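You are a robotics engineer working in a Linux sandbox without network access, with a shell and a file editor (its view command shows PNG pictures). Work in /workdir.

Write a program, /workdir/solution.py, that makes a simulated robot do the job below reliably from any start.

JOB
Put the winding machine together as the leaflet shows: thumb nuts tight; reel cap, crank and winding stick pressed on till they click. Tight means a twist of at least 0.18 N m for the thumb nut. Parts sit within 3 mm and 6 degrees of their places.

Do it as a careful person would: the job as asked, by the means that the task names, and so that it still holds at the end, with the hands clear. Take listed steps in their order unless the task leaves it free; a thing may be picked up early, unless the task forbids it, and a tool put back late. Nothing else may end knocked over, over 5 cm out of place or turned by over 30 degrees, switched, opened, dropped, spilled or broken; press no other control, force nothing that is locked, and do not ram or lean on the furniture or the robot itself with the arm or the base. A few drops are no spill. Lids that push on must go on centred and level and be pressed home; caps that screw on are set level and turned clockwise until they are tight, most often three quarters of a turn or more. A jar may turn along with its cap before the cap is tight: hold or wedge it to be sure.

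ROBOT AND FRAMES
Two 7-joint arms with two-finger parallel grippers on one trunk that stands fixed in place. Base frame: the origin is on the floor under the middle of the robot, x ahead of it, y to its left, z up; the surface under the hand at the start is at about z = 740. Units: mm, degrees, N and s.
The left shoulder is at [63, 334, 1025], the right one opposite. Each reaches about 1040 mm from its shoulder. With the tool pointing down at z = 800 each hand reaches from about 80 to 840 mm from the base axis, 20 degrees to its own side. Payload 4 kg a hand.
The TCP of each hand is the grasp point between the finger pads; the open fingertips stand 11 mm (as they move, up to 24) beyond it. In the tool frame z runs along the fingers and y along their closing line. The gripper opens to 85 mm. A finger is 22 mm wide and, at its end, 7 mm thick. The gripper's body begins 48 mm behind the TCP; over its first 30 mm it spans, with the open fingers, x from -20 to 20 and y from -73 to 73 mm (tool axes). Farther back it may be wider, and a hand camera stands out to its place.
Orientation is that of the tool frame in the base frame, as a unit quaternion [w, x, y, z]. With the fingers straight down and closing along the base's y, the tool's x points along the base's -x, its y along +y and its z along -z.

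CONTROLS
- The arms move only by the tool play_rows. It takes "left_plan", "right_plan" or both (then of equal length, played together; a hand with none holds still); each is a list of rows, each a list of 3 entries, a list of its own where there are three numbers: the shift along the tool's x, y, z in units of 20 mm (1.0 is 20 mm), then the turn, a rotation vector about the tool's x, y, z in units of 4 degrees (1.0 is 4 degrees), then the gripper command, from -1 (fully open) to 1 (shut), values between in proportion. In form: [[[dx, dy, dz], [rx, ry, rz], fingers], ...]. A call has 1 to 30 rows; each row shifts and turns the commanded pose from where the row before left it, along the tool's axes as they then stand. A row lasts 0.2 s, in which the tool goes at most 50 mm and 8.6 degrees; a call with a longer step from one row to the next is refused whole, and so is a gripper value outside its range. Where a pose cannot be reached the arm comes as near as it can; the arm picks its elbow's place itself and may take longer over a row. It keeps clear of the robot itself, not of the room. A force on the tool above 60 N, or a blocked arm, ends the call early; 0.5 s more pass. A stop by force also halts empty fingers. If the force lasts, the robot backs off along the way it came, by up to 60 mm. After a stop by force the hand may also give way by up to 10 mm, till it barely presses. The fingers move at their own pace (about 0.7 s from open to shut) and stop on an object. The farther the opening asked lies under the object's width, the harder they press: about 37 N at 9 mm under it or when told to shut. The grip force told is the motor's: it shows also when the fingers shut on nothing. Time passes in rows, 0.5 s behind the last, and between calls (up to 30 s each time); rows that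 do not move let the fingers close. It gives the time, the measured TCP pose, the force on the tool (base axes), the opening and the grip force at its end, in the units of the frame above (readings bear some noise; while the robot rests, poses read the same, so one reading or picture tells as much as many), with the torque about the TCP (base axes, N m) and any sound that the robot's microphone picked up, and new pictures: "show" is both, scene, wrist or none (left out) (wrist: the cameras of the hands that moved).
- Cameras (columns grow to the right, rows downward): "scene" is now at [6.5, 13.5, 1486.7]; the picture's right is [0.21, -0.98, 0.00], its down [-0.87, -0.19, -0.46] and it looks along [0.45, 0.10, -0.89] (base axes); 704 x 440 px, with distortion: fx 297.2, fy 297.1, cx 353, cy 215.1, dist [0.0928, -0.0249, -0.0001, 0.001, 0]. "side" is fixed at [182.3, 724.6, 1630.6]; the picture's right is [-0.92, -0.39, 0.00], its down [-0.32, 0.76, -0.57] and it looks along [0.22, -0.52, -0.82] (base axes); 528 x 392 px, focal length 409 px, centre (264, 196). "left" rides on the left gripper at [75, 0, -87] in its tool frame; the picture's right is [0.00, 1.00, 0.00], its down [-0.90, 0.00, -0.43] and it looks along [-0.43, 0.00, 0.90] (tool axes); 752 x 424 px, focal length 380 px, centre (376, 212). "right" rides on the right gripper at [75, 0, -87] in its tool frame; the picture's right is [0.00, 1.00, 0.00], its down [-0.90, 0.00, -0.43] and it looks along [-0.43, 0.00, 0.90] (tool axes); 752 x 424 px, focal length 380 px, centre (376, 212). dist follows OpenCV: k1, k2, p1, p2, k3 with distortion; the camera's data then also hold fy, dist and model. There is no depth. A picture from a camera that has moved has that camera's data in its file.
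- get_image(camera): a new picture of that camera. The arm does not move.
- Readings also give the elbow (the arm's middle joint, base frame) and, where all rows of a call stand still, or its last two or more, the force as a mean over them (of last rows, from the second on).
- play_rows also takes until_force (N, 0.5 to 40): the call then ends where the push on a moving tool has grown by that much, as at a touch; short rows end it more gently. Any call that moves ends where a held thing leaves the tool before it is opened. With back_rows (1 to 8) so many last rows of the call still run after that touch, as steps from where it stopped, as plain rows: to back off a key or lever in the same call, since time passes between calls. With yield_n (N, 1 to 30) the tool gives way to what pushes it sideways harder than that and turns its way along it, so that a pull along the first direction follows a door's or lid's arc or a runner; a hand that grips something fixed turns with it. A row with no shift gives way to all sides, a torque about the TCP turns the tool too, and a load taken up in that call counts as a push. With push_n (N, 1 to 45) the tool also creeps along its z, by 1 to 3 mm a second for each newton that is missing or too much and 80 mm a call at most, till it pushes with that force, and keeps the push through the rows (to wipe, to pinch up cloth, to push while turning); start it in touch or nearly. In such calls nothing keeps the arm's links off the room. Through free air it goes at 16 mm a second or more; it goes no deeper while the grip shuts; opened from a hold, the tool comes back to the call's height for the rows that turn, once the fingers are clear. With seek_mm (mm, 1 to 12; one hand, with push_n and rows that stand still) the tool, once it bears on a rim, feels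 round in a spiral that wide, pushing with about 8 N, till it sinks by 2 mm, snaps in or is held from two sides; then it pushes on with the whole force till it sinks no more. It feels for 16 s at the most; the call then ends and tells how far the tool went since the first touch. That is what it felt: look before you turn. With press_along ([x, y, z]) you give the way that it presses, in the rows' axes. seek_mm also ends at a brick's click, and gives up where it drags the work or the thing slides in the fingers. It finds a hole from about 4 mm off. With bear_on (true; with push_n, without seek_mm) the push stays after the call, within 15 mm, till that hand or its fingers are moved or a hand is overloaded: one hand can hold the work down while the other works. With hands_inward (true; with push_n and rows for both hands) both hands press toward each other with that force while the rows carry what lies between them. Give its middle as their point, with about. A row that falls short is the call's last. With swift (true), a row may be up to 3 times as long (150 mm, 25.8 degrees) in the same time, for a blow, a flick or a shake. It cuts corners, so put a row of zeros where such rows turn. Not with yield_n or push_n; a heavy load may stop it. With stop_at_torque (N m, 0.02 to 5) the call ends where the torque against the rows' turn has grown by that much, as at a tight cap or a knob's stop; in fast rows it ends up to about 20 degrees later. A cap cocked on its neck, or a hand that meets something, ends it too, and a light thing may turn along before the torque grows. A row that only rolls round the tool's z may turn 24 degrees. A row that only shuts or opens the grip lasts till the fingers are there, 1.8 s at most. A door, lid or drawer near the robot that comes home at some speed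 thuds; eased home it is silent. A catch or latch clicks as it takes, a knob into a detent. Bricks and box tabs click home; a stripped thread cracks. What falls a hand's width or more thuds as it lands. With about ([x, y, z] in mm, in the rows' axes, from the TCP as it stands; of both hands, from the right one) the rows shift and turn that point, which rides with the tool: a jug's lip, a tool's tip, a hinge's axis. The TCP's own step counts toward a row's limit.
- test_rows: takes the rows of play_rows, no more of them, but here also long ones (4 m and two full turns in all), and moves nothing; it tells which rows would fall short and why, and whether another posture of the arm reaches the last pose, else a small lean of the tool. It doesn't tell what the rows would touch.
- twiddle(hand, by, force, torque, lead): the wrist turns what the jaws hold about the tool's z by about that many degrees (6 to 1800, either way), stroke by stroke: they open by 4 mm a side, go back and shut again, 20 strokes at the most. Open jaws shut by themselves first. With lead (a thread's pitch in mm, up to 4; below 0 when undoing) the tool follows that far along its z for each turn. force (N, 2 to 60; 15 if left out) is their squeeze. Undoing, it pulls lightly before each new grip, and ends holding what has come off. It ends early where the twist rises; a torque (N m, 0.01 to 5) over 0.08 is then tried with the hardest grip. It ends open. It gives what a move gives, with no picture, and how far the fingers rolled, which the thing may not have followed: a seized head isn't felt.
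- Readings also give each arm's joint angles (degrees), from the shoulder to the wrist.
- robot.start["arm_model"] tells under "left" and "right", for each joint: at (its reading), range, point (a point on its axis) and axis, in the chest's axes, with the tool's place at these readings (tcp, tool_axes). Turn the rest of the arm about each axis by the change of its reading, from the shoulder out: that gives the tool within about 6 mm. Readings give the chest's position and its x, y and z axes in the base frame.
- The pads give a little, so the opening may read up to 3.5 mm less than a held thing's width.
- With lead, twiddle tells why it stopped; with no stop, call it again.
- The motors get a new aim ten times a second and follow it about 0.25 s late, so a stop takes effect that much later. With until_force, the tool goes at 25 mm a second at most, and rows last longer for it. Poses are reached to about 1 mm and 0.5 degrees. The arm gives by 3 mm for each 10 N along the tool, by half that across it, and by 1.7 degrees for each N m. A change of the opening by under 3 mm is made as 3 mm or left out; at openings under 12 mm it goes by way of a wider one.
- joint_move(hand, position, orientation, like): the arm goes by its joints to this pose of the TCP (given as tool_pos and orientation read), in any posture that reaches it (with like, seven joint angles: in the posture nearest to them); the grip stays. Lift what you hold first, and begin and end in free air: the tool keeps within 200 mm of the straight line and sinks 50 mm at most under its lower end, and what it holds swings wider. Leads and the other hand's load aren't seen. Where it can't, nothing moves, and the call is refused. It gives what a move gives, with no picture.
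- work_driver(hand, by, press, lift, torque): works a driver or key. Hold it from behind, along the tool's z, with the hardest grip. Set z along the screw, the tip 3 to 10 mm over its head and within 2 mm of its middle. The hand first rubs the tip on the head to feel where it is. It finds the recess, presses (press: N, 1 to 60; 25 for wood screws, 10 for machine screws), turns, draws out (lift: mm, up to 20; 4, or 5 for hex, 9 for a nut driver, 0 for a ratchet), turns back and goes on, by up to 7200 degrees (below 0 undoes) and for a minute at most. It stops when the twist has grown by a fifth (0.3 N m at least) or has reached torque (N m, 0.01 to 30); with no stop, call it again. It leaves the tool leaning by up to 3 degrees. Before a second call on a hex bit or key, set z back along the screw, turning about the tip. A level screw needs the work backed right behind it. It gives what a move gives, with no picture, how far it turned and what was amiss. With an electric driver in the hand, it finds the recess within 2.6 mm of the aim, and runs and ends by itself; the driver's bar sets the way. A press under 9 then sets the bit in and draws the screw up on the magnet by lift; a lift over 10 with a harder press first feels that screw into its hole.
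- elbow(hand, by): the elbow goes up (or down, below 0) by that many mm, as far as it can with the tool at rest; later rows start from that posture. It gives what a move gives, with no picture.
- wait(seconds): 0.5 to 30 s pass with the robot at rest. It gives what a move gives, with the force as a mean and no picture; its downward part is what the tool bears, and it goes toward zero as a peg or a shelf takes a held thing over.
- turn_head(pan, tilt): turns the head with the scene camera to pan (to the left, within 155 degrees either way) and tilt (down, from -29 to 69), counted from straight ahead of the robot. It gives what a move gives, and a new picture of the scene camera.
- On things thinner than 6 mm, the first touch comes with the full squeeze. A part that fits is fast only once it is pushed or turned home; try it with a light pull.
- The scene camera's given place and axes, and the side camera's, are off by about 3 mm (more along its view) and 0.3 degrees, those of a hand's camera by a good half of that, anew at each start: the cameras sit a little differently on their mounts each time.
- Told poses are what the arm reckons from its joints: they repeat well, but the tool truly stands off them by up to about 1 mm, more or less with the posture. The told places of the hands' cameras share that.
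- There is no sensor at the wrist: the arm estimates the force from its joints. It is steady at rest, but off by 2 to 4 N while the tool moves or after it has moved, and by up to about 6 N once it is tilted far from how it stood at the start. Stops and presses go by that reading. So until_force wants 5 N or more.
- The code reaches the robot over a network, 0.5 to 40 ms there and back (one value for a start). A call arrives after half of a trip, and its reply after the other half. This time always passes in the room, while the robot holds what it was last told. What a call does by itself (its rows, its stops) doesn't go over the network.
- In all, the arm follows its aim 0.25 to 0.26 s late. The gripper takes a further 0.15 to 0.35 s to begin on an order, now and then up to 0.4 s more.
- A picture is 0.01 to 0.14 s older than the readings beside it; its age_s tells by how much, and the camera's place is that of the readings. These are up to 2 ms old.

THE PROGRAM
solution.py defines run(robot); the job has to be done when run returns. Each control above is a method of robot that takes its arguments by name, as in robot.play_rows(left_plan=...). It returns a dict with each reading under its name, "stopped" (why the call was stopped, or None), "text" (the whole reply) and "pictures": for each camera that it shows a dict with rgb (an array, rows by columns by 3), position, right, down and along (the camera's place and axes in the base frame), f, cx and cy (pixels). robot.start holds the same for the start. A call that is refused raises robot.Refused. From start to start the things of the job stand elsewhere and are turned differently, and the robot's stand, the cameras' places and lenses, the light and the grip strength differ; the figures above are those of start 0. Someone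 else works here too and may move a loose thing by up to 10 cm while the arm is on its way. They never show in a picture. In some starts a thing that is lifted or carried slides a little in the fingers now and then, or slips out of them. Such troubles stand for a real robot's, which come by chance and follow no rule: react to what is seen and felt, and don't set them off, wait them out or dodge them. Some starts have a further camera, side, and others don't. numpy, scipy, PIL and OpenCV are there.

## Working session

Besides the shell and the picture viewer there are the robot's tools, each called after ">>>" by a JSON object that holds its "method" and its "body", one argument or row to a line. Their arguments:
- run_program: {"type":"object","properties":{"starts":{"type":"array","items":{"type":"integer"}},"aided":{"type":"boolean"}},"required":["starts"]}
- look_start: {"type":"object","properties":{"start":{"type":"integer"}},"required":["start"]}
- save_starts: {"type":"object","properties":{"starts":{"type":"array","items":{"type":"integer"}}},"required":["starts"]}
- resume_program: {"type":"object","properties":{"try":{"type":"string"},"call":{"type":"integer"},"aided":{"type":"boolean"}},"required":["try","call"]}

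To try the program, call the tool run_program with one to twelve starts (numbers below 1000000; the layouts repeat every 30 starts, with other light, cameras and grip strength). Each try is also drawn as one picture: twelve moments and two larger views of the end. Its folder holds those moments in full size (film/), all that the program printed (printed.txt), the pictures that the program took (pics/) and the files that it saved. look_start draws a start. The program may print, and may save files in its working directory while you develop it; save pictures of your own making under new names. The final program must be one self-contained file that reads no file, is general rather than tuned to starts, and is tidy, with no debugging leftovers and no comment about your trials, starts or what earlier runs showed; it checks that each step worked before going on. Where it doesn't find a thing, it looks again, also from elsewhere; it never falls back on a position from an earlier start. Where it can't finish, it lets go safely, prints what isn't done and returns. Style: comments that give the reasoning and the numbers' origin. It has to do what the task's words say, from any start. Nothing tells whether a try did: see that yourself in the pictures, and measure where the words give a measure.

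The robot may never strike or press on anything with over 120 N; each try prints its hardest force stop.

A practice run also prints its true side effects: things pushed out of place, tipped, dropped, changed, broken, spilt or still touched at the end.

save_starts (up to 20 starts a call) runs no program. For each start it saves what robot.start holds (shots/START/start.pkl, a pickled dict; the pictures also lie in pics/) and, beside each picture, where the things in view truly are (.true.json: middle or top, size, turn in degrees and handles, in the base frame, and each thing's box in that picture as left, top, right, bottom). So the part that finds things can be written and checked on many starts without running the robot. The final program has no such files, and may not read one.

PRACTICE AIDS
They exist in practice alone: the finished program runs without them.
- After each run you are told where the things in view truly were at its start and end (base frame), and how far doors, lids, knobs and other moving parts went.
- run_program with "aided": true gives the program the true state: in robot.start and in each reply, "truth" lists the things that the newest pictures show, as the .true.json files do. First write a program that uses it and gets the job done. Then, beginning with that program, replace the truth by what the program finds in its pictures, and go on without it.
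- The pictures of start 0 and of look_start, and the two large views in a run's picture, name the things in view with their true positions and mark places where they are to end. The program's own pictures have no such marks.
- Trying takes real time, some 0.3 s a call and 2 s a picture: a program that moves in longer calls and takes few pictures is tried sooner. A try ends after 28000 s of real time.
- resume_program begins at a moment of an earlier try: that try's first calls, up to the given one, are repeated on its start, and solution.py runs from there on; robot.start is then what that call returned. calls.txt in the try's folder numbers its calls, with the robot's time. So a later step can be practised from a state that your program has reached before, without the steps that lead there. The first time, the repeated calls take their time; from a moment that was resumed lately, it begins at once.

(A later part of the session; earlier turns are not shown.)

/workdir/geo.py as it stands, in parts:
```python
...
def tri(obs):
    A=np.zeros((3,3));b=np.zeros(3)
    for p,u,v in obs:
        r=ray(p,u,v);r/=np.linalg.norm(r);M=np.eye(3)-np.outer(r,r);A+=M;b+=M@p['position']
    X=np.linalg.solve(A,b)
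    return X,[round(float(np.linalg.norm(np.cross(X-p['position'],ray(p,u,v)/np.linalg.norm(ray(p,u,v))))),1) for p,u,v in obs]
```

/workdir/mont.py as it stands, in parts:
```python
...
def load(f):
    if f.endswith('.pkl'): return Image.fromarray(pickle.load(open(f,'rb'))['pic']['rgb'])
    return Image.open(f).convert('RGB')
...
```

View /tmp/m.png

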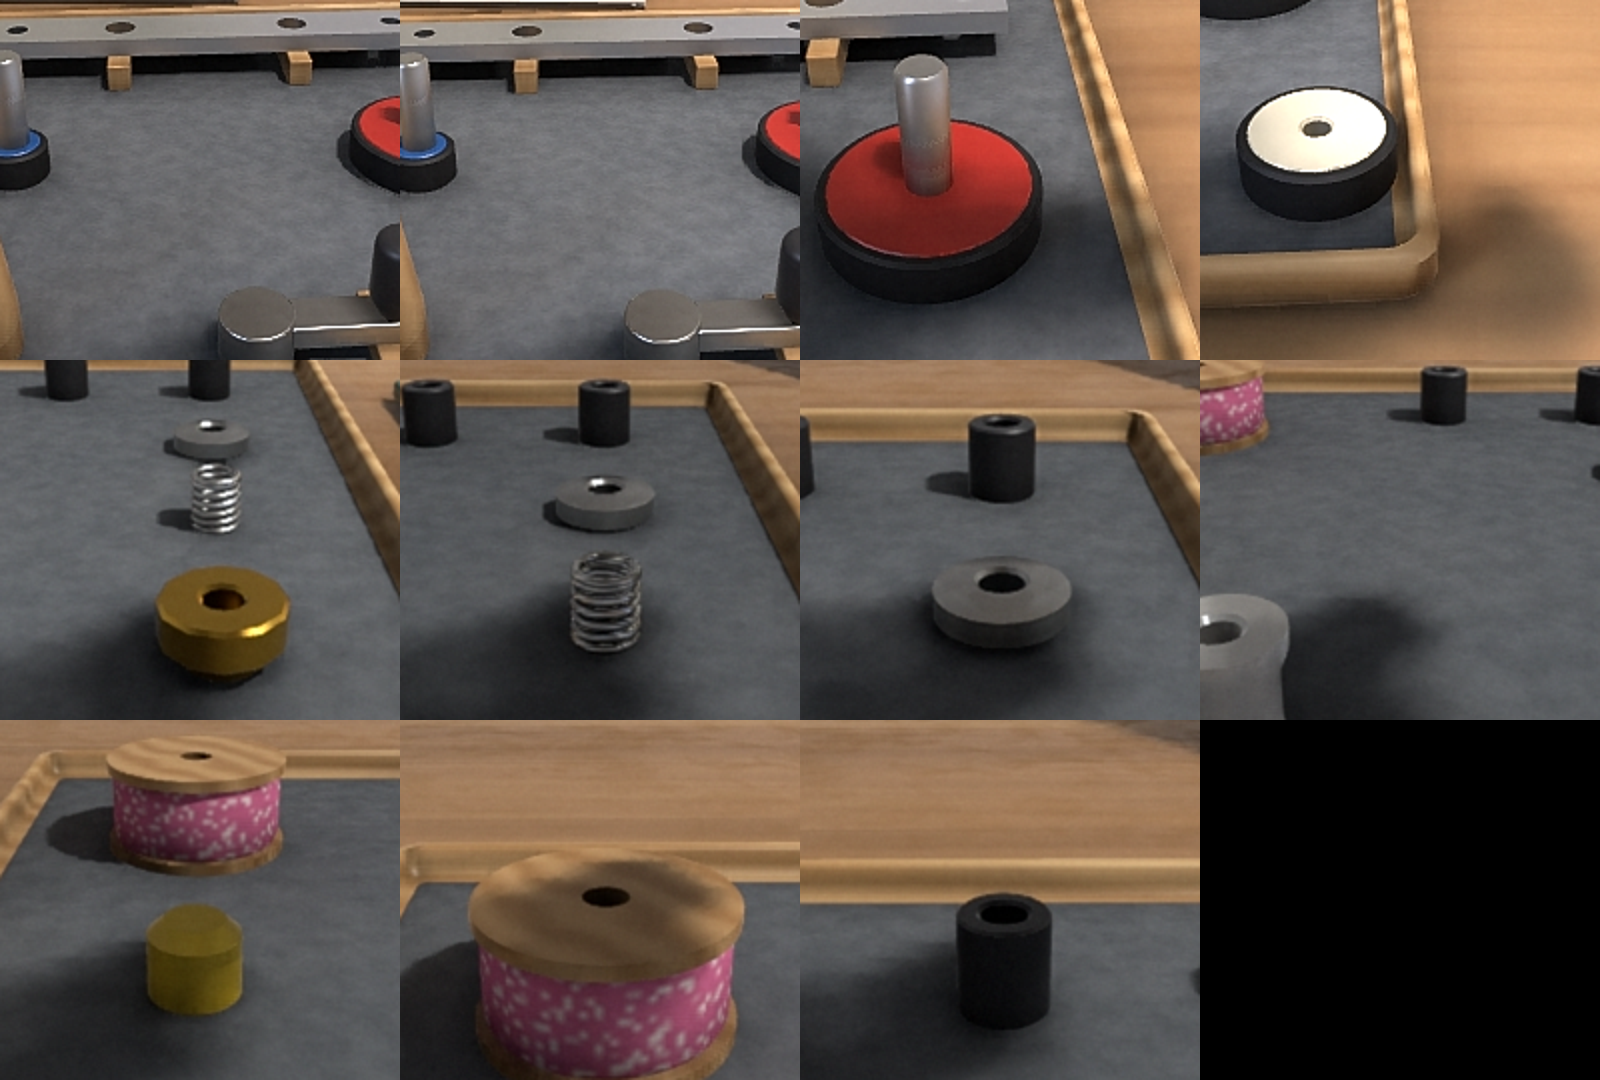

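View /tmp/m2.png

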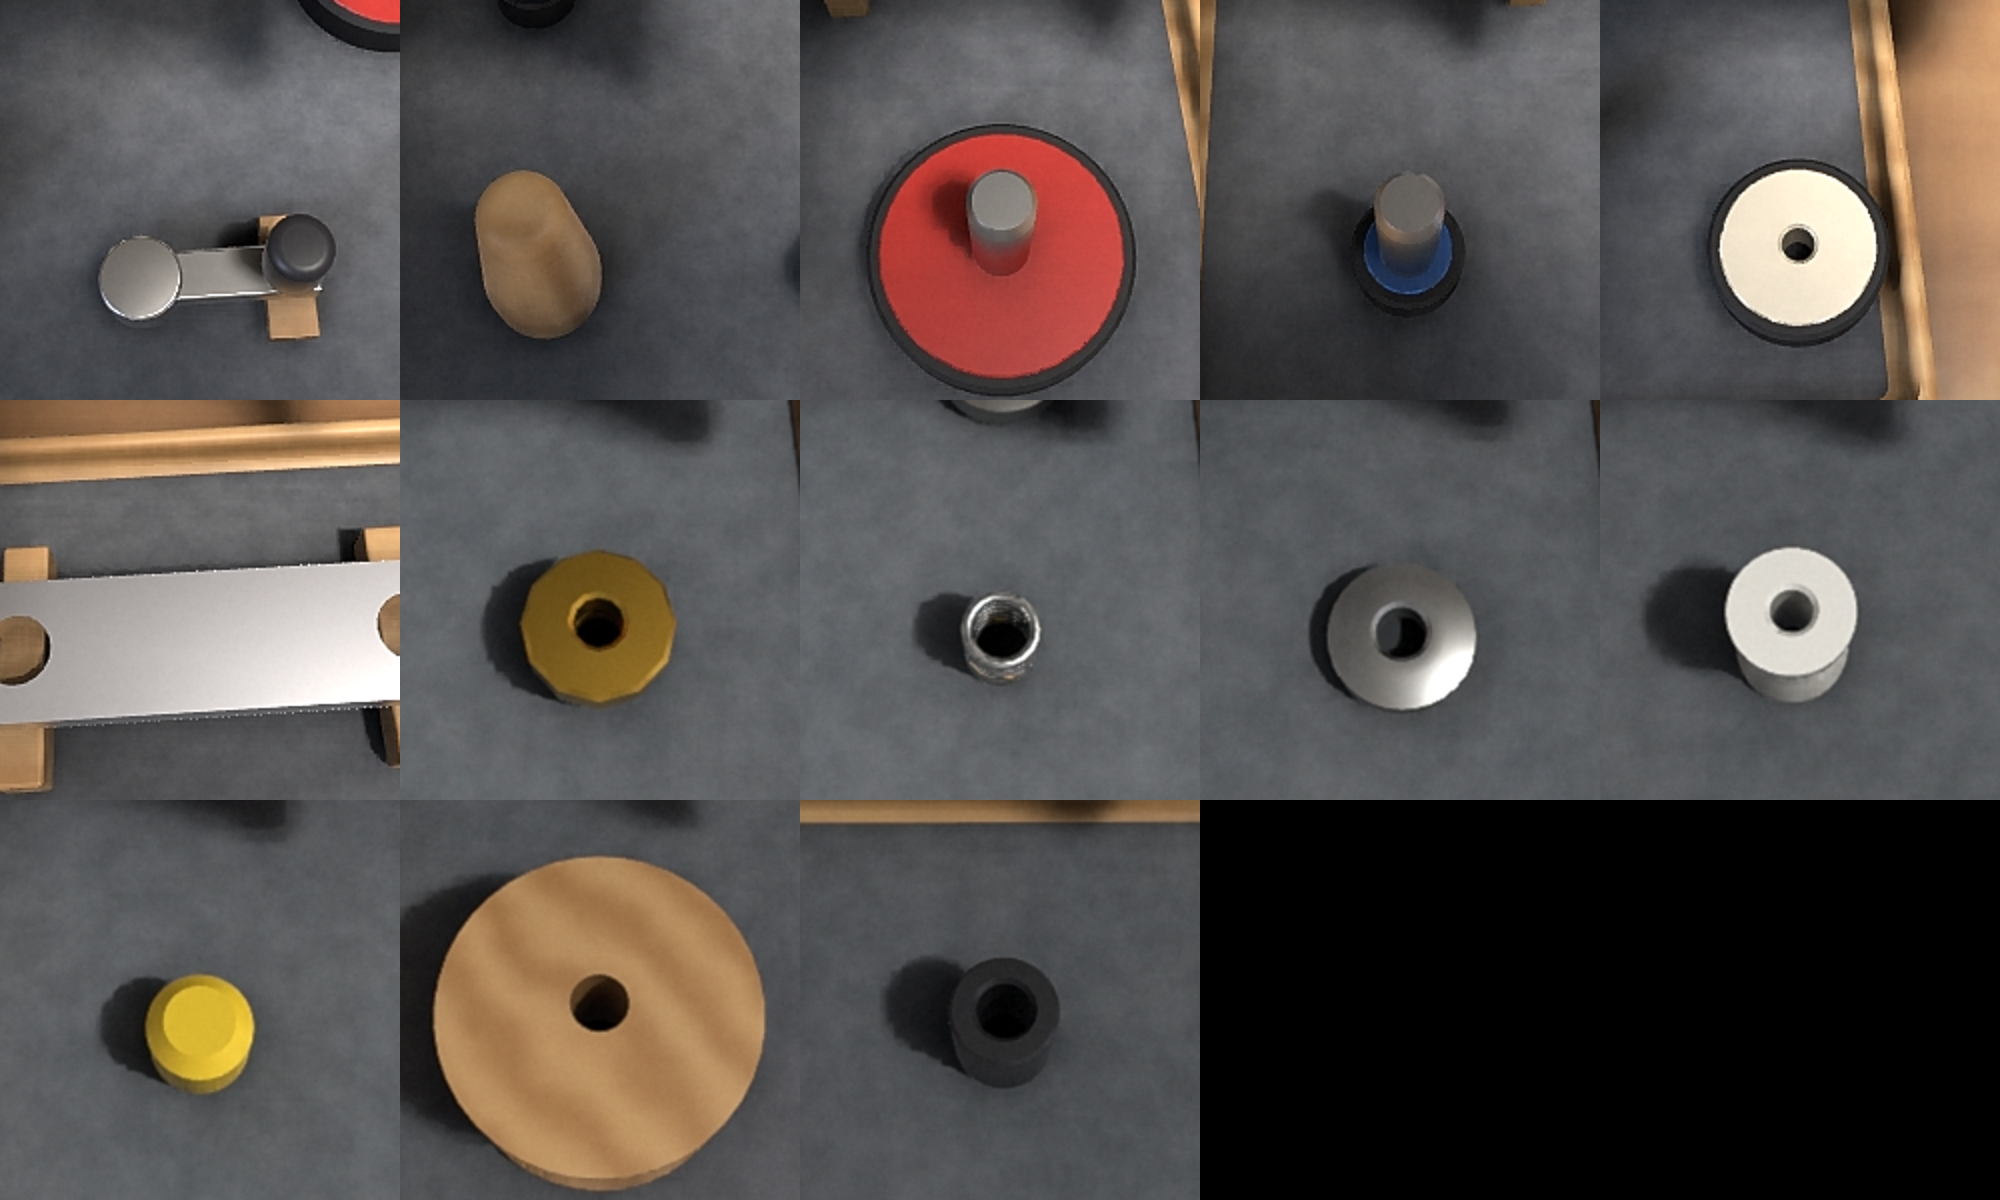

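```bash
cd /workdir
mkdir -p src; cat > src/a_head.py <<'E'
"""Put the winding machine together as its leaflet shows."""
import math

import cv2
import numpy as np
from scipy.spatial.transform import Rotation

# ---------------------------------------------------------------- geometry

UP = np.array([0.0, 0.0, 1.0])


def unit(v):
    return v / np.linalg.norm(v, axis=-1, keepdims=True)


def turn(axis, degrees):
    return Rotation.from_rotvec(unit(np.asarray(axis, float)) * math.radians(degrees)).as_matrix()


def rotvec(matrix):
    return Rotation.from_matrix(matrix).as_rotvec()


def angle_between(a, b):
    return math.degrees(math.acos(np.clip(unit(a) @ unit(b), -1, 1)))


def heading(v):
    return math.degrees(math.atan2(v[1], v[0]))


def wrap(degrees):
    return (degrees + 180) % 360 - 180


class Pose:
    """A rigid placement: the columns of R are its axes, t is its origin."""

    def __init__(self, t=(0, 0, 0), R=np.eye(3)):
        self.t, self.R = np.array(t, float), np.array(R, float)

    def __matmul__(self, other):
        return Pose(self(other.t), self.R @ other.R)

    def __call__(self, points):
        return np.asarray(points, float) @ self.R.T + self.t

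    def local(self, points):
        return (np.asarray(points, float) - self.t) @ self.R

    def inverse(self):
        return Pose(-self.t @ self.R, self.R.T)

    def shifted(self, by):
        return Pose(self.t + by, self.R)

    def twisted(self, twist, pivot):
        """Shifted by twist[:3] and turned by the rotation vector twist[3:] about pivot."""
        R = Rotation.from_rotvec(twist[3:]).as_matrix()
        return Pose(pivot + R @ (self.t - pivot) + twist[:3], R @ self.R)


def level(x, y, z, yaw=0.0):
    return Pose((x, y, z), turn(UP, yaw))

E
cat > src/b_shapes.py <<'E'

# ---------------------------------------------------------------- shapes

def ring(radius, z, centre=(0, 0), spacing=2.0):
    """Points round a level circle, their tangents and their outward directions."""
    n = max(12, 4 * round(math.pi * radius / spacing / 2))
    a = (np.arange(n) + 0.5) * 2 * math.pi / n
    out = np.column_stack([np.cos(a), np.sin(a), np.zeros(n)])
    return out * radius + [centre[0], centre[1], z], np.cross(UP, out), out


def segment(a, b, spacing=2.0):
    """Points along a line and their tangents."""
    a, b = np.array(a, float), np.array(b, float)
    n = max(1, round(np.linalg.norm(b - a) / spacing))
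    return a + np.outer((np.arange(n) + 0.5) / n, b - a), np.tile(unit(b - a), (n, 1))


class Lathe:
    """A turned solid. The profile lists (radius, height, colour of the band
    that begins there) from the bottom up; a level band is a face."""

    def __init__(self, profile, centre=(0, 0), rims=None):
        self.profile, self.centre = profile, np.array([centre[0], centre[1], 0.0])
        self.r = np.array([p[0] for p in profile], float)
        self.z = np.array([p[1] for p in profile], float)
        self.rims = range(len(profile)) if rims is None else rims
        self.lo = self.centre + [-self.r.max(), -self.r.max(), self.z.min()]
        self.hi = self.centre + [self.r.max(), self.r.max(), self.z.max()]

    def contains(self, points, margin=0.0):
        p = points - self.centre
        radius = np.interp(p[..., 2], self.z + 1e-6 * np.arange(len(self.z)), self.r)
        return ((p[..., 2] > self.z[0] - margin) & (p[..., 2] < self.z[-1] + margin)
                & (p[..., 0] ** 2 + p[..., 1] ** 2 < np.maximum(radius + margin, 0) ** 2))

    def creases(self, spacing):
        return [ring(self.r[i], self.z[i], self.centre, spacing)[:2] for i in self.rims if self.r[i] > 0]

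    def flanks(self, eye, spacing):
        """The lines along which the view from eye grazes each band."""
        e, lines = eye - self.centre, []
        for r0, z0, r1, z1 in zip(self.r, self.z, self.r[1:], self.z[1:]):
            if z1 - z0 < 2:
                continue
            cosine = (r0 + (r1 - r0) / (z1 - z0) * (e[2] - z0)) / max(math.hypot(e[0], e[1]), 1e-6)
            for side in (-1, 1) if abs(cosine) < 1 else ():
                a = math.atan2(e[1], e[0]) + side * math.acos(cosine)
                out = np.array([math.cos(a), math.sin(a), 0])
                lines.append(segment(self.centre + r0 * out + z0 * UP, self.centre + r1 * out + z1 * UP, spacing))
        return lines

    def skin(self, spacing):
        """Surface points, their normals and their colour, band by band."""
        for (r0, z0, colour), (r1, z1, _) in zip(self.profile, self.profile[1:]):
            length = math.hypot(r1 - r0, z1 - z0)
            n = max(1, round(length / spacing))
            for s in (np.arange(n) + 0.5) / n:
                points, _, out = ring(r0 + s * (r1 - r0), z0 + s * (z1 - z0), self.centre, spacing)
                yield points, (out * (z1 - z0) - UP * (r1 - r0)) / length, colour


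class Box:
    def __init__(self, lo, hi, colour=None):
        self.lo, self.hi, self.colour = np.array(lo, float), np.array(hi, float), colour

    def contains(self, points, margin=0.0):
        return ((points > self.lo - margin) & (points < self.hi + margin)).all(-1)

    def creases(self, spacing):
        lines = []
        for k in range(3):
            for i in (self.lo, self.hi):
                for j in (self.lo, self.hi):
                    a = self.lo.copy()
                    a[(k + 1) % 3], a[(k + 2) % 3] = i[(k + 1) % 3], j[(k + 2) % 3]
                    b = a.copy()
                    b[k] = self.hi[k]
                    lines.append(segment(a, b, spacing))
        return lines

    def flanks(self, eye, spacing):
        return []

    def skin(self, spacing):
        counts = np.maximum(1, np.round((self.hi - self.lo) / spacing)).astype(int)
        ticks = [lo + (np.arange(n) + 0.5) / n * (hi - lo) for lo, hi, n in zip(self.lo, self.hi, counts)]
        for k in range(3):
            for sign, bound in ((-1, self.lo), (1, self.hi)):
                axes = [[bound[k]] if i == k else ticks[i] for i in range(3)]
                points = np.stack(np.meshgrid(*axes), -1).reshape(-1, 3)
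                yield points, np.tile(sign * np.eye(3)[k], (len(points), 1)), self.colour


class Model:
    """Solids, plus marks: lines on their faces, such as the mouths of holes."""

    def __init__(self, solids, marks=(), spacing=2.0, crease_weight=0.4):
        self.solids, self.spacing, self.crease_weight = solids, spacing, crease_weight
        self.lo = np.min([s.lo for s in solids], 0)
        self.hi = np.max([s.hi for s in solids], 0)
        self.middle = (self.lo + self.hi) / 2
        self.marks = [mark[:2] for mark in marks]
        self.creases = [line for s in solids for line in s.creases(spacing)]
        bands = [band for s in solids for band in s.skin(2 * spacing)]
        self.skin = np.vstack([b[0] for b in bands])
        self.normals = np.vstack([b[1] for b in bands])
        self.colours = np.concatenate([[b[2] or ''] * len(b[0]) for b in bands])

    def contains(self, points, margin=0.0):
        inside = np.zeros(points.shape[:-1], bool)
        near = ((points > self.lo - margin) & (points < self.hi + margin)).all(-1)
        if near.any():
            close = points[near]
            inside[near] = np.any([s.contains(close, margin) for s in self.solids], 0)
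        return inside

    def hides(self, points, eye, margin=-0.25):
        """Which points are behind this model for the eye (all in the model's frame)."""
        rays = unit(eye - points)
        with np.errstate(divide='ignore', invalid='ignore'):
            a, b = (self.lo - margin - points) / rays, (self.hi + margin - points) / rays
        enter, leave = np.maximum(np.fmin(a, b).max(1), 0), np.fmax(a, b).min(1)
        hidden, hit = np.zeros(len(points), bool), leave > enter
        if hit.any():
            steps = enter[hit, None] + np.outer(leave[hit] - enter[hit], np.linspace(0.01, 1, 32) ** 1.5)
            hidden[hit] = self.contains(points[hit, None] + steps[..., None] * rays[hit, None], margin).any(1)
        return hidden

    def edges(self, eye):
        """Visible edge points, tangents and weights. Outlines and marks count
        fully; a crease between two faces of one colour may hardly show."""
        flanks = [line for s in self.solids for line in s.flanks(eye, self.spacing)]
        lines = self.creases + flanks + self.marks
        points, tangents = (np.vstack([line[k] for line in lines]) for k in (0, 1))
        crease = np.arange(len(points)) < sum(len(line[0]) for line in self.creases)
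        inward = self.contains(points + unit(points - eye), -0.02)
        weights = np.where(crease & inward, self.crease_weight, 1.0)
        keep = ~self.hides(points, eye) & (weights > 0)
        return points[keep], tangents[keep], weights[keep]

E
cat > src/d_view.py <<'E'

# ---------------------------------------------------------------- pictures

class View:
    """One picture with its camera. blockers are (model, pose) pairs that may
    hide things in it."""

    def __init__(self, picture, mount_error=Pose(), blockers=()):
        axes = np.column_stack([picture['right'], picture['down'], picture['along']])
        self.told = Pose(picture['position'], Rotation.from_matrix(axes).as_matrix())
        self.camera = self.told @ mount_error
        self.focal = np.array([picture['f'], picture.get('fy', picture['f'])])
        self.centre = np.array([picture['cx'], picture['cy']]) - 0.5
        self.dist = picture.get('dist')
        self.rgb = np.asarray(picture['rgb'], np.float32)
        self.blockers = list(blockers)
        self.size = np.array(self.rgb.shape[1::-1])
        # Brightness and two colour differences: shadows hardly show in the latter.
        mix = np.array([[0.33, 0.34, 0.33], [0.8, -0.8, 0], [0.4, 0.4, -0.8]], np.float32)
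        self.tones = cv2.GaussianBlur(self.rgb @ mix.T, (0, 0), 0.7)

    def pixels(self, local):
        """Pixels of points given in the camera's frame."""
        xy = local[..., :2] / np.maximum(local[..., 2:], 1)
        if self.dist is not None:
            k1, k2, p1, p2, k3 = self.dist
            x, y = xy[..., 0], xy[..., 1]
            r2 = np.minimum(x * x + y * y, 2.5)
            gain = 1 + r2 * (k1 + r2 * (k2 + r2 * k3))
            xy = np.stack([x * gain + 2 * p1 * x * y + p2 * (r2 + 2 * x * x),
                           y * gain + p1 * (r2 + 2 * y * y) + 2 * p2 * x * y], -1)
        return xy * self.focal + self.centre

    def project(self, points):
        return self.pixels(self.camera.local(points))

    def sees(self, points, border=4):
        uv = self.project(points)
        seen = ((uv > border) & (uv < self.size - 1 - border)).all(-1)
        for model, pose in self.blockers:
            if seen.any():
                seen[seen] = ~model.hides(pose.local(points[seen]), pose.local(self.camera.t), 0.3)
        return seen

    def normals(self, points, tangents):
        """Unit normals, in the picture, of edges given in space."""
        along = unit(self.project(points + 0.1 * tangents) - self.project(points) + 1e-12)
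        return np.column_stack([-along[:, 1], along[:, 0]])

    def edges(self, model, pose):
        points, tangents, weights = model.edges(pose.local(self.camera.t))
        points, tangents = pose(points), tangents @ pose.R.T
        seen = self.sees(points)
        return points[seen], tangents[seen], weights[seen]

    def find_edges(self, points, tangents, reach):
        """Looks across each expected edge, about reach pixels either way. Gives
        the normals, the offsets of the likeliest edges and their clearness (0..1)."""
        uv, normal = self.project(points), self.normals(points, tangents)
        along = np.column_stack([normal[:, 1], -normal[:, 0]])
        offsets = np.arange(-math.ceil(reach) - 2, math.ceil(reach) + 2.1, 0.5)
        across = uv[:, None] + offsets[None, :, None] * normal[:, None]
        profile = np.mean([sample(self.tones, across + s * along[:, None]) for s in (-1.2, 0, 1.2)], 0)
        # Slope per pixel, relative to the brightness there.
        slope = np.linalg.norm(profile[:, 2:] - profile[:, :-2], axis=-1)
        slope /= profile[..., 0].mean(1, keepdims=True) + 15
        before, middle, after = slope[:, :-2], slope[:, 1:-1], slope[:, 2:]
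        clear = np.where((middle >= before) & (middle > after), middle ** 2 / (middle ** 2 + 0.04 ** 2), 0)
        places = offsets[2:-2] + 0.25 * (after - before) / np.maximum(2 * middle - before - after, 1e-6)
        nearness = np.exp(-0.5 * (offsets[2:-2] / (0.6 * reach)) ** 2)
        rows, best = np.arange(len(points)), np.argmax(clear * np.sqrt(middle) * nearness, 1)
        return normal, np.clip(places[rows, best], -reach - 2, reach + 2), clear[rows, best]

    def jacobian(self, points, normal, pivot):
        """Pixels moved along the normal per mm and per radian about pivot."""
        uv = self.project(points)
        gradient = np.column_stack([((self.project(points + 0.01 * e) - uv) * normal).sum(1) / 0.01
                                    for e in np.eye(3)])
        return np.hstack([gradient, np.cross(points - pivot, gradient)])


def sample(image, uv):
    uv = np.asarray(uv, np.float32)
    return cv2.remap(image, uv[..., 0], uv[..., 1], cv2.INTER_LINEAR, borderMode=cv2.BORDER_REPLICATE)


def freedom(x=0.0, y=0.0, z=0.0, about_x=0.0, about_y=0.0, about_z=0.0, axes=np.eye(3)):
    """How far (mm, degrees) a pose is expected to be off along and about the axes."""
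    spread = np.array([x, y, z, *np.radians([about_x, about_y, about_z])])
    return np.kron(np.eye(2), axes) * spread


def robust_solve(A, b, weights, scale, so_far):
    """Least squares that shrugs off outliers; the unknowns are in units of
    their expected spread, which pulls so_far + step toward zero."""
    step = np.zeros(A.shape[1])
    for width in (3 * scale, 2 * scale, scale, scale):
        w = weights / (1 + ((b - A @ step) / width) ** 2) ** 2
        step = np.linalg.solve((A.T * w) @ A + np.eye(len(step)), (A.T * w) @ b - so_far)
    return step


def fit(model, pose, views, free, reaches=(4, 3, 2, 1.5, 1.5)):
    """Moves the pose within free till the model's edges lie on the pictures'."""
    start, pivot, total = pose, pose(model.middle), np.zeros(free.shape[1])
    for reach in reaches:
        rows = []
        for view in views:
            points, tangents, weights = view.edges(model, pose)
            if len(points):
                normal, offset, clear = view.find_edges(points, tangents, reach)
                rows.append((view.jacobian(points, normal, pose(model.middle)) @ free, offset, weights * clear))
        if not rows:
            break
        A, b, w = (np.concatenate(column) for column in zip(*rows))
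        total += robust_solve(A, b, w, 0.7 * reach, total)
        pose = start.twisted(free @ total, pivot)
    return pose


def edge_support(model, pose, views):
    """The share of the model's visible edges that the pictures show within
    about a pixel, and how many edge points were in view."""
    found = expected = 0.0
    for view in views:
        points, tangents, weights = view.edges(model, pose)
        if len(points):
            _, offset, clear = view.find_edges(points, tangents, 1.5)
            found += (weights * clear * np.exp(-0.5 * (offset / 1.0) ** 2)).sum()
            expected += weights.sum()
    return found / max(expected, 1), expected

E
cat > dev.py <<'E'
"""dev helpers: exec the sources into this namespace"""
import glob,pickle,json,sys,time,os
for _f in sorted(glob.glob('/workdir/src/[a-y]_*.py')): exec(compile(open(_f).read(),_f,'exec'))
from PIL import Image
def PK(f): return pickle.load(open(f,'rb'))['pic']
def overlay(view,items,box=None,sc=3,gain=1.3,pad=14):
    """items: (model,pose[,colour])"""
    pts=[(view.project(view.edges(it[0],it[1])[0]),view.edges(it[0],it[1])[2],it[2] if len(it)>2 else (0,255,0)) for it in items]
    if box is None:
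        c=view.project(items[0][1](items[0][0].skin)); box=(*(c.min(0)-pad),*(c.max(0)+pad))
    x0,y0,x1,y1=[int(v) for v in box]; x0=min(max(x0,0),view.size[0]-8);y0=min(max(y0,0),view.size[1]-8);x1=max(min(x1,view.size[0]),x0+8);y1=max(min(y1,view.size[1]),y0+8)
    im=np.clip(view.rgb[y0:y1,x0:x1]*gain,0,255).astype('uint8')
    im=cv2.resize(im,None,fx=sc,fy=sc,interpolation=cv2.INTER_CUBIC)
    for uv,w,col in pts:
        for (u,v),ww in zip(uv,w):
            cv2.circle(im,(int(((u-x0+.5)*sc-.5)*16),int(((v-y0+.5)*sc-.5)*16)),16 if sc>1.5 else 8,col if ww==1 else (255,0,255),-1,cv2.LINE_AA,4)
    return np.ascontiguousarray(im[::-1,::-1]) if view.dist is None else im
def sheet(ims,out='/tmp/m.png',width=1600):
    x=y=h=0;pos=[]
    for m in ims:
        if x+m.shape[1]>width and x: x=0;y+=h;h=0
        pos.append((x,y));x+=m.shape[1]+2;h=max(h,m.shape[0]+2)
    W=np.zeros((y+h,max(p[0]+m.shape[1] for p,m in zip(pos,ims)),3),'uint8')
    for (x,y),m in zip(pos,ims): W[y:y+m.shape[0],x:x+m.shape[1]]=m
    Image.fromarray(W).save(out)
def label(im,s):
    im=np.ascontiguousarray(im)
    for i,t in enumerate(s.split('\n')): cv2.putText(im,t,(2,12+13*i),0,0.42,(255,255,0),1,cv2.LINE_AA)
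    return im
E
cat > t_base.py <<'E'
from dev import *
from scipy.optimize import least_squares
G=dict(L=140,W=63,sLu=-50,sRu=122,v=32,sp=-3.5,idl=28.3,drv=76,wr=8,wh=2,sh=40,ph=18,ru=-105,rv=-24,rh=39,tu=-35,tv=-37,th=45,ou=30,ov=-41,oh=29,l0=57,l1=127,m0=-51.3,m1=-39,r8=4,r6=3,rr=4,ro=3)
def base(g,n=None):
    def pin(r,h,c): return Lathe([(r,0,None),(r,h-1.5,None),(r-1.2,h,None)],c,rims=[2])
    S=[Box((-g['L'],-g['W'],-8),(g['L'],g['W'],0)),pin(g['r8'],g['sh'],(g['sLu'],g['v'])),pin(g['r8'],g['sh'],(g['sRu'],g['v'])),pin(g['rr'],g['rh'],(g['ru'],g['rv'])),pin(g['r8'],g['th'],(g['tu'],g['tv'])),pin(g['ro'],g['oh'],(g['ou'],g['ov']))]
    for k in ('sp','idl','drv'): S+=[pin(g['r6'],g['ph'],(g[k],g['v'])),Lathe([(g['wr'],0,None),(g['wr'],g['wh']-1e-3,None)],(g[k],g['v']))]
    c=[(g['l0'],g['m0'],0),(g['l1'],g['m0'],0),(g['l1'],g['m1'],0),(g['l0'],g['m1'],0)]
    return Model(S,[segment(c[i],c[(i+1)%4]) for i in range(4)],crease_weight=0)
V=[View(PK(f'runs/003_start0/base{i}.pkl')) for i in range(6)]
M=base(G); ims=[]
for v in V:
    t=time.time();p=fit(M,level(473.8,59.4,747.5,-90),[v],freedom(3,3,3,.3,.3,1),(6,4,3,2,1.5,1.5))
    print(p.t.round(2),np.degrees(rotvec(p.R@turn(UP,90))).round(2),edge_support(M,p,[v]),time.time()-t)
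    ims.append(overlay(v,[(M,p)],sc=2.6))
sheet([ims[0],ims[4]])
E
python3 t_base.py
```

```text
[473.87  59.75 747.93] [ 0.33 -1.49  0.01] (np.float64(0.5995449439146635), np.float64(751.0)) 0.09130430221557617
[473.91  60.08 747.66] [-0.21 -1.09 -0.05] (np.float64(0.5444451278028205), np.float64(723.0)) 0.11558032035827637
[473.56  59.27 748.43] [-0.3  -1.02 -0.41] (np.float64(0.6913152819030578), np.float64(678.0)) 0.10084104537963867
[474.86  59.21 745.76] [-0.18 -0.66 -0.48] (np.float64(0.731967001874234), np.float64(680.0)) 0.08386397361755371
[475.38  58.89 745.73] [ 0.05 -0.54 -0.05] (np.float64(0.7419003878349779), np.float64(772.0)) 0.08761143684387207
[475.98  59.47 745.78] [ 0.25 -0.54 -0.09] (np.float64(0.7359588494656161), np.float64(723.0)) 0.09044790267944336
```

View /tmp/m.png

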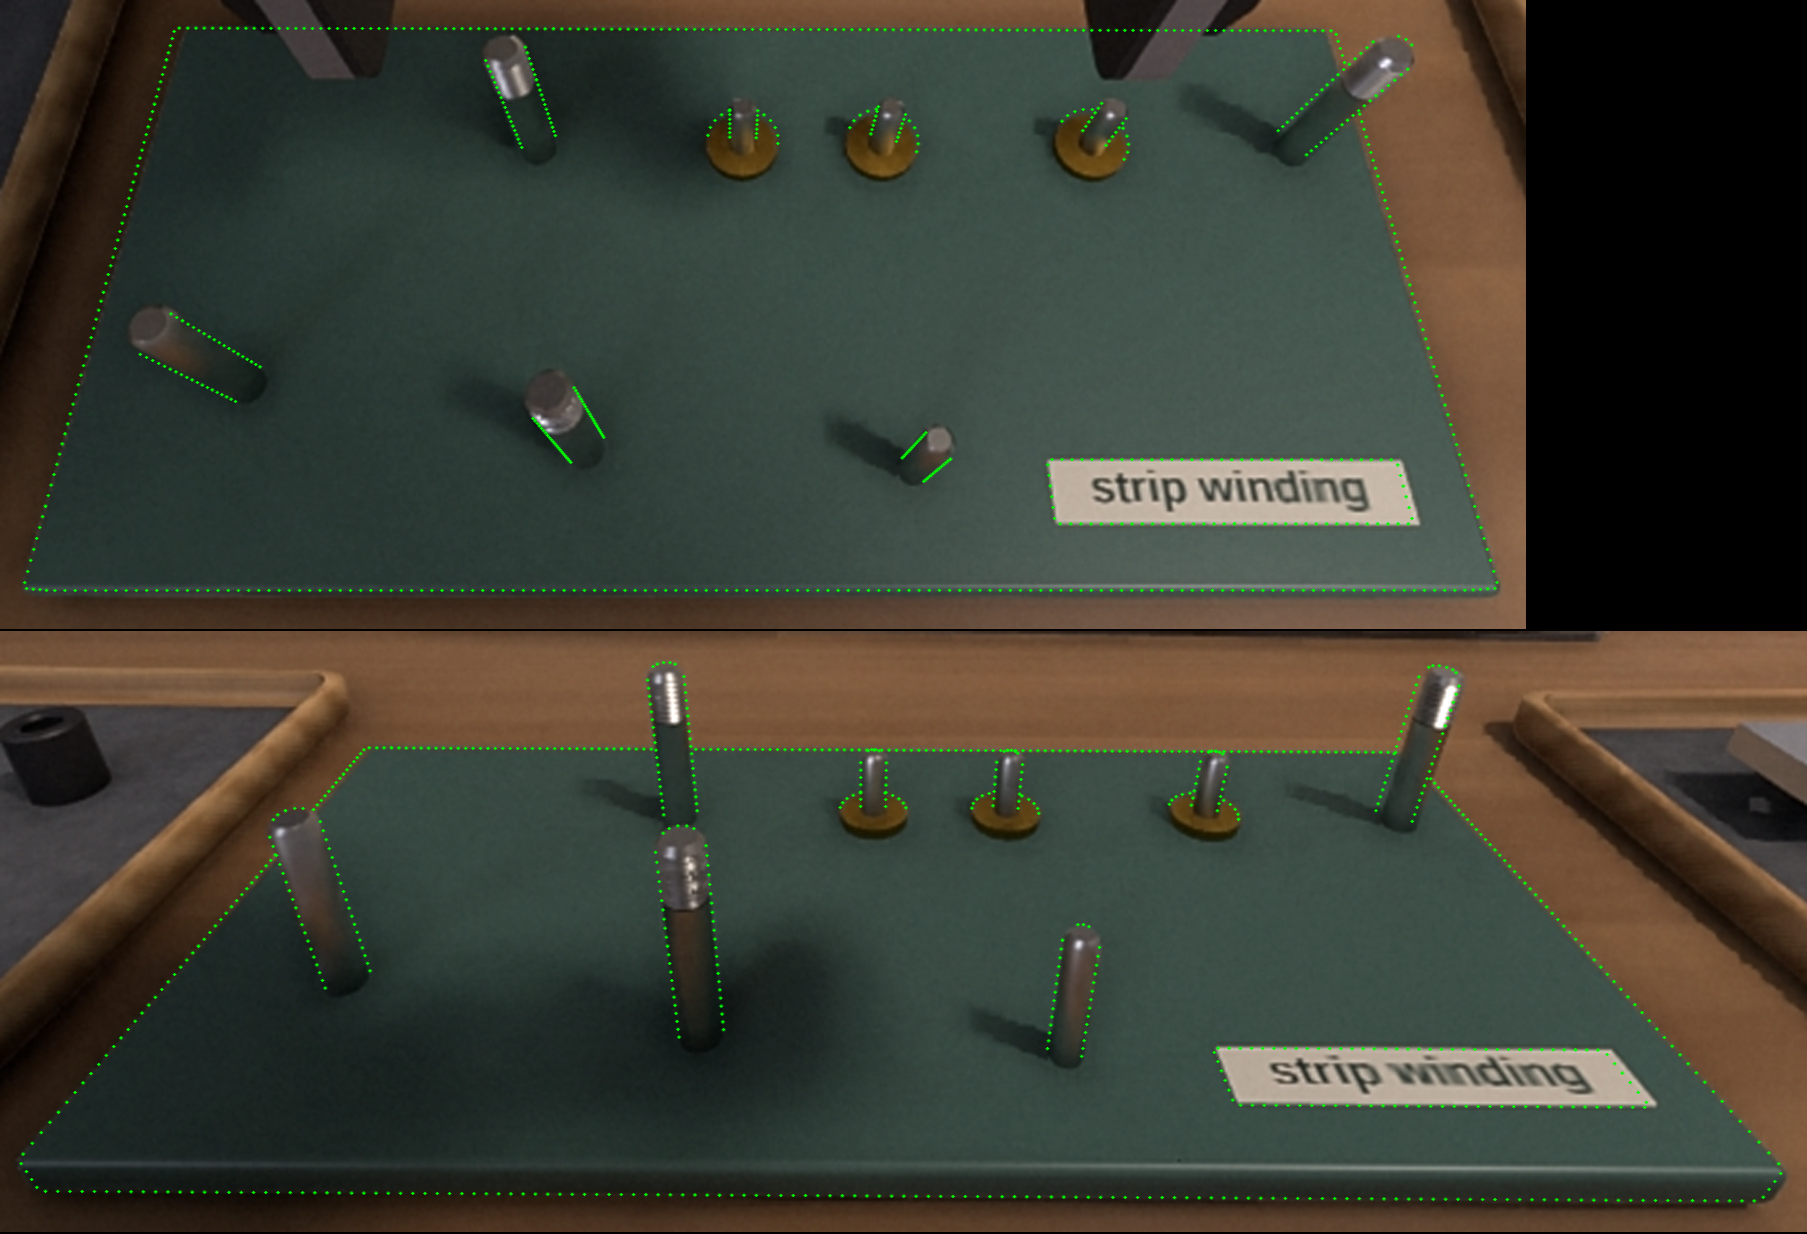

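```bash
cd /workdir; cat > src/g_arm.py <<'E'

# ---------------------------------------------------------------- the arms

DOWN = np.diag([-1.0, 1.0, -1.0])       # fingers down, camera on the robot's side
# The hand camera in the tool's frame, from the robot's description.
HAND_CAMERA = Pose((75, 0, -87), np.column_stack([(0, 1, 0), unit(np.array([-0.9034, 0, -0.4288])),
                                                  unit(np.array([-0.4288, 0, 0.9034]))]))


def pointing_down(yaw):
    return turn(UP, yaw) @ DOWN


def tip_reach(opening):
    """How far the fingertips stand beyond the TCP. The fingers swing on 57 mm
    links; this gives the stated 11 mm when open and 24 mm when shut."""
    return math.sqrt(57.15 ** 2 - (opening / 2 - 4.9) ** 2) - 32.7


def grip_command(opening):
    return float(np.clip(1 - opening / 42.5, -1, 1))


def hand_model(opening):
    """Boxes round the fingers, their links, the body and the camera."""
    tip, inner = tip_reach(opening), opening / 2
    boxes = [Box((-20, -38 - inner * 0.83, -80), (20, 38 + inner * 0.83, -48)),
             Box((-46, -46, -320), (80, 46, -105)), Box((-38, -42, -105), (38, 42, -70))]
    for side in (-1, 1):
        for half, y0, y1, z0, z1 in ((11, inner, inner + 7.5, tip - 40, tip),
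                                     (8, inner + 7, inner + 14, tip - 40, tip - 14),
                                     (14, inner + 2, inner + 28, tip - 62, tip - 36),
                                     (20, 0.4 * inner, inner + 24, -60, tip - 44)):
            ys = sorted((side * y0, side * y1))
            boxes.append(Box((-half, ys[0], z0), (half, ys[1], z1)))
    return Model(boxes, spacing=2.0)


class Trouble(Exception):
    """A step went wrong in a way that looking again may mend."""


class Arm:
    """One arm. Rows are relative, so the commanded pose is kept here as aim."""

    def __init__(self, link, name):
        self.link, self.name = link, name
        self.side = 1 if name == 'left' else -1
        model = link.robot.start['arm_model'][name]
        points = np.array(model['point'])
        self.shoulder = np.array([*points[0, :2], points[1, 2]]) + link.reading['chest position']
        self.upper = np.linalg.norm(points[3] - points[1])
        self.fore = np.linalg.norm(points[5] - points[3])
        self.hand = np.linalg.norm(model['tcp'] - points[5])
        self.aim = self.pose
        self.asked = self.opening
        self.mount_error = Pose()

    def read(self, what):
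        return self.link.reading[f'{self.name}_{what}']

    @property
    def pose(self):
        w, x, y, z = self.read('orientation')
        return Pose(self.read('tool_pos'), Rotation.from_quat([x, y, z, w]).as_matrix())

    @property
    def opening(self):
        return self.read('grip_width')

    @property
    def force(self):
        return np.array(self.read('ft_force'))

    def joints_for(self, pose):
        """Joint angles for a pose with the elbow straight up, or None."""
        to_wrist = pose.t - self.hand * pose.R[:, 2] - self.shoulder
        span = np.linalg.norm(to_wrist)
        cosine = (span ** 2 - self.upper ** 2 - self.fore ** 2) / (2 * self.upper * self.fore)
        if abs(cosine) > 1:
            return None
        elbow, azimuth = math.acos(cosine), heading(to_wrist)
        lift = math.acos(to_wrist[2] / span) - math.atan2(self.fore * math.sin(elbow),
                                                          self.upper + self.fore * cosine)
        forearm = turn(UP, azimuth) @ turn((0, 1, 0), math.degrees(lift + elbow))
        w = forearm.T @ pose.R
        roll, spin = math.atan2(w[1, 2], w[0, 2]), math.atan2(-w[2, 1], w[2, 0])
        return np.degrees([-self.side * math.radians(azimuth), lift, 0, elbow,
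                           self.side * roll, math.acos(np.clip(w[2, 2], -1, 1)), self.side * spin])

    def slack(self, pose):
        """Degrees to spare at the joint nearest to its end or to a singular
        posture; below zero the pose is out of reach."""
        q = self.joints_for(pose)
        if q is None:
            return -90.0
        return min(q[3] - 5, 145 - q[3], 115 - q[5], q[5] - 12, 120 - abs(q[4]), 168 - abs(q[6]), 120 - abs(q[0]))

    def path(self, start, goal, step, degrees=8.0):
        """Poses on the straight way to goal. The wrist rolls the way round
        that its last joint allows."""
        cross = np.cross(start.R[:, 2], goal.R[:, 2])
        tilt = angle_between(start.R[:, 2], goal.R[:, 2])
        axis = cross if np.linalg.norm(cross) > 1e-9 else UP
        roll = heading((start.R.T @ turn(axis, -tilt) @ goal.R)[:, 0])
        q0, q1 = self.joints_for(start), self.joints_for(goal)
        if q0 is not None and q1 is not None:
            roll += 360 * round((self.side * (q1[6] - q0[6]) - roll) / 360)
        n = max(1, math.ceil(np.linalg.norm(goal.t - start.t) / step), math.ceil(math.hypot(tilt, roll) / degrees))
        return [Pose(start.t + s * (goal.t - start.t), turn(axis, s * tilt) @ start.R @ turn(UP, s * roll))
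                for s in np.arange(1, n + 1) / n]

    def play(self, poses, **options):
        """Follows the poses, one a row. Returns why it stopped early, or None."""
        for first in range(0, len(poses), 30):
            rows, at = [], self.aim
            for pose in poses[first:first + 30]:
                step = at.inverse() @ pose
                rows.append([(step.t / 20).tolist(), (np.degrees(rotvec(step.R)) / 4).tolist(),
                             grip_command(self.asked)])
                at = pose
            stopped = self.link.call('play_rows', **{f'{self.name}_plan': rows}, **options)['stopped']
            self.aim = self.pose if stopped or 'push_n' in options else at
            if stopped:
                return stopped
        return None

    def move(self, *goals, step=40.0, rest=0, **options):
        poses, at = [], self.aim
        for goal in goals:
            poses += self.path(at, goal, step)
            at = goal
        return self.play(poses + [at] * rest, **options)

    def set_opening(self, opening):
        self.asked = opening
        self.play([self.aim] * 3)

    def take_posture(self, pose):
        """Goes to pose by the joints, elbow up, whatever the posture was."""
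        x, y, z, w = Rotation.from_matrix(pose.R).as_quat()
        self.link.call('joint_move', hand=self.name, position=pose.t.tolist(), orientation=[w, x, y, z],
                       like=self.joints_for(pose).tolist())
        self.aim = pose

    def look(self):
        picture = self.link.call('get_image', camera=self.name)['pictures'][self.name]
        view = View(picture, self.mount_error)
        view.tool = view.told @ HAND_CAMERA.inverse()       # finer than the rounded quaternion
        view.blockers.append((hand_model(self.opening), view.tool))
        return view


class Link:
    """The robot and its newest readings."""

    def __init__(self, robot):
        self.robot, self.reading = robot, dict(robot.start)

    def call(self, control, **arguments):
        reply = getattr(self.robot, control)(**arguments)
        self.reading.update(reply)
        return reply

E
python3 - <<'E'
import re
s=open('src/b_shapes.py').read()
old=s[s.index('class Box:'):s.index('    def skin(self, spacing):\n        counts')]
new='''class Box:
    """A box whose edges are rounded with the radius given."""

    def __init__(self, lo, hi, colour=None, rounding=0.0):
        self.lo, self.hi = np.array(lo, float), np.array(hi, float)
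        self.colour, self.rounding = colour, rounding

    def contains(self, points, margin=0.0):
        beyond = np.maximum(self.lo - points, points - self.hi) + self.rounding
        outside = np.sqrt((np.maximum(beyond, 0) ** 2).sum(-1))
        return outside + np.minimum(beyond.max(-1), 0) < self.rounding + margin

    def corners(self, spacing):
        """The twelve lines round which the edges are rounded, each with its way out."""
        lo, hi = self.lo + self.rounding, self.hi - self.rounding
        for along in np.eye(3):
            for i, j in ((-1, -1), (-1, 1), (1, -1), (1, 1)):
                out = i * np.roll(along, 1) + j * np.roll(along, 2)
                yield (*segment(np.where(out > 0, hi, lo), np.where(out + along > 0, hi, lo), spacing), out)

    def creases(self, spacing):
        return [] if self.rounding else [line[:2] for line in self.corners(spacing)]

    def flanks(self, eye, spacing):
        lines = []
        for points, tangents, out in self.corners(spacing) if self.rounding else ():
            normal = unit(np.cross(tangents[0], eye - points[0]))
            normal *= np.sign(normal @ out)
            if (normal * out > -1e-9).all():
                lines.append((points + self.rounding * normal, tangents))
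        return lines

'''
s=s.replace(old,new); open('src/b_shapes.py','w').write(s)
E
cat > build.sh <<'E'
#!/bin/bash
# usage: build.sh [extra dev file ...]
cd /workdir; cat src/[a-z]_*.py "$@" > solution.py; python3 -m py_compile solution.py
E
chmod +x build.sh
cat > x1.py <<'E'
import pickle
def run(robot):
    L = Link(robot); A = {n: Arm(L, n) for n in ('left', 'right')}
    def rep(a, tag):
        print(tag, a.name, 't', L.reading['t'], 'err', (a.pose.t - a.aim.t).round(1), np.degrees(rotvec(a.pose.R @ a.aim.R.T)).round(1), 'J', a.read('joint angles'), 'canon', a.joints_for(a.aim).round(0), L.reading['stopped'])
    park = {n: Pose((400, 400 * a.side, 980), pointing_down(90 * a.side)) for n, a in A.items()}
    for n, a in A.items():
        a.take_posture(park[n]); rep(a, 'posture'); print(L.reading['text'][-300:])
    c = BASE
    k = 0
    for n, a in A.items():
        for (du, dv, z, yaw, lean) in [(0, -30, 900, 0, 0), (60, 0, 880, 90, 0), (-60, 0, 880, 90, 0), (0, 0, 890, 150, 0), (0, -40, 890, 200, 0), (0, 0, 880, 270, 0),
                                       (-60, 10, 835, 30, 0), (60, 40, 835, 20, 0), (0, 0, 835, 90, 0), (90, 0, 835, 130, 0), (-60, -30, 835, 180, 0), (60, -20, 835, 180, 0), (0, -30, 850, 30, 30), (0, 0, 850, 90, 35), (0, 0, 850, 270, 35)]:
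            R = pointing_down(yaw * a.side) @ turn((0, 1, 0), -lean)
            p = Pose((c[0] + dv, c[1] - du, z), R)
            if a.slack(p) < 0: print('skip', a.slack(p)); continue
            a.move(p, rest=3); rep(a, f'v{k}')
            pic = L.call('get_image', camera=n)['pictures'][n]
            pickle.dump({'pic': pic, 'hand': n}, open(f'b{k:02d}.pkl', 'wb')); k += 1
        a.move(park[n])
BASE = (523, 13)
E
./build.sh x1.py
```

```text
(no output)
```

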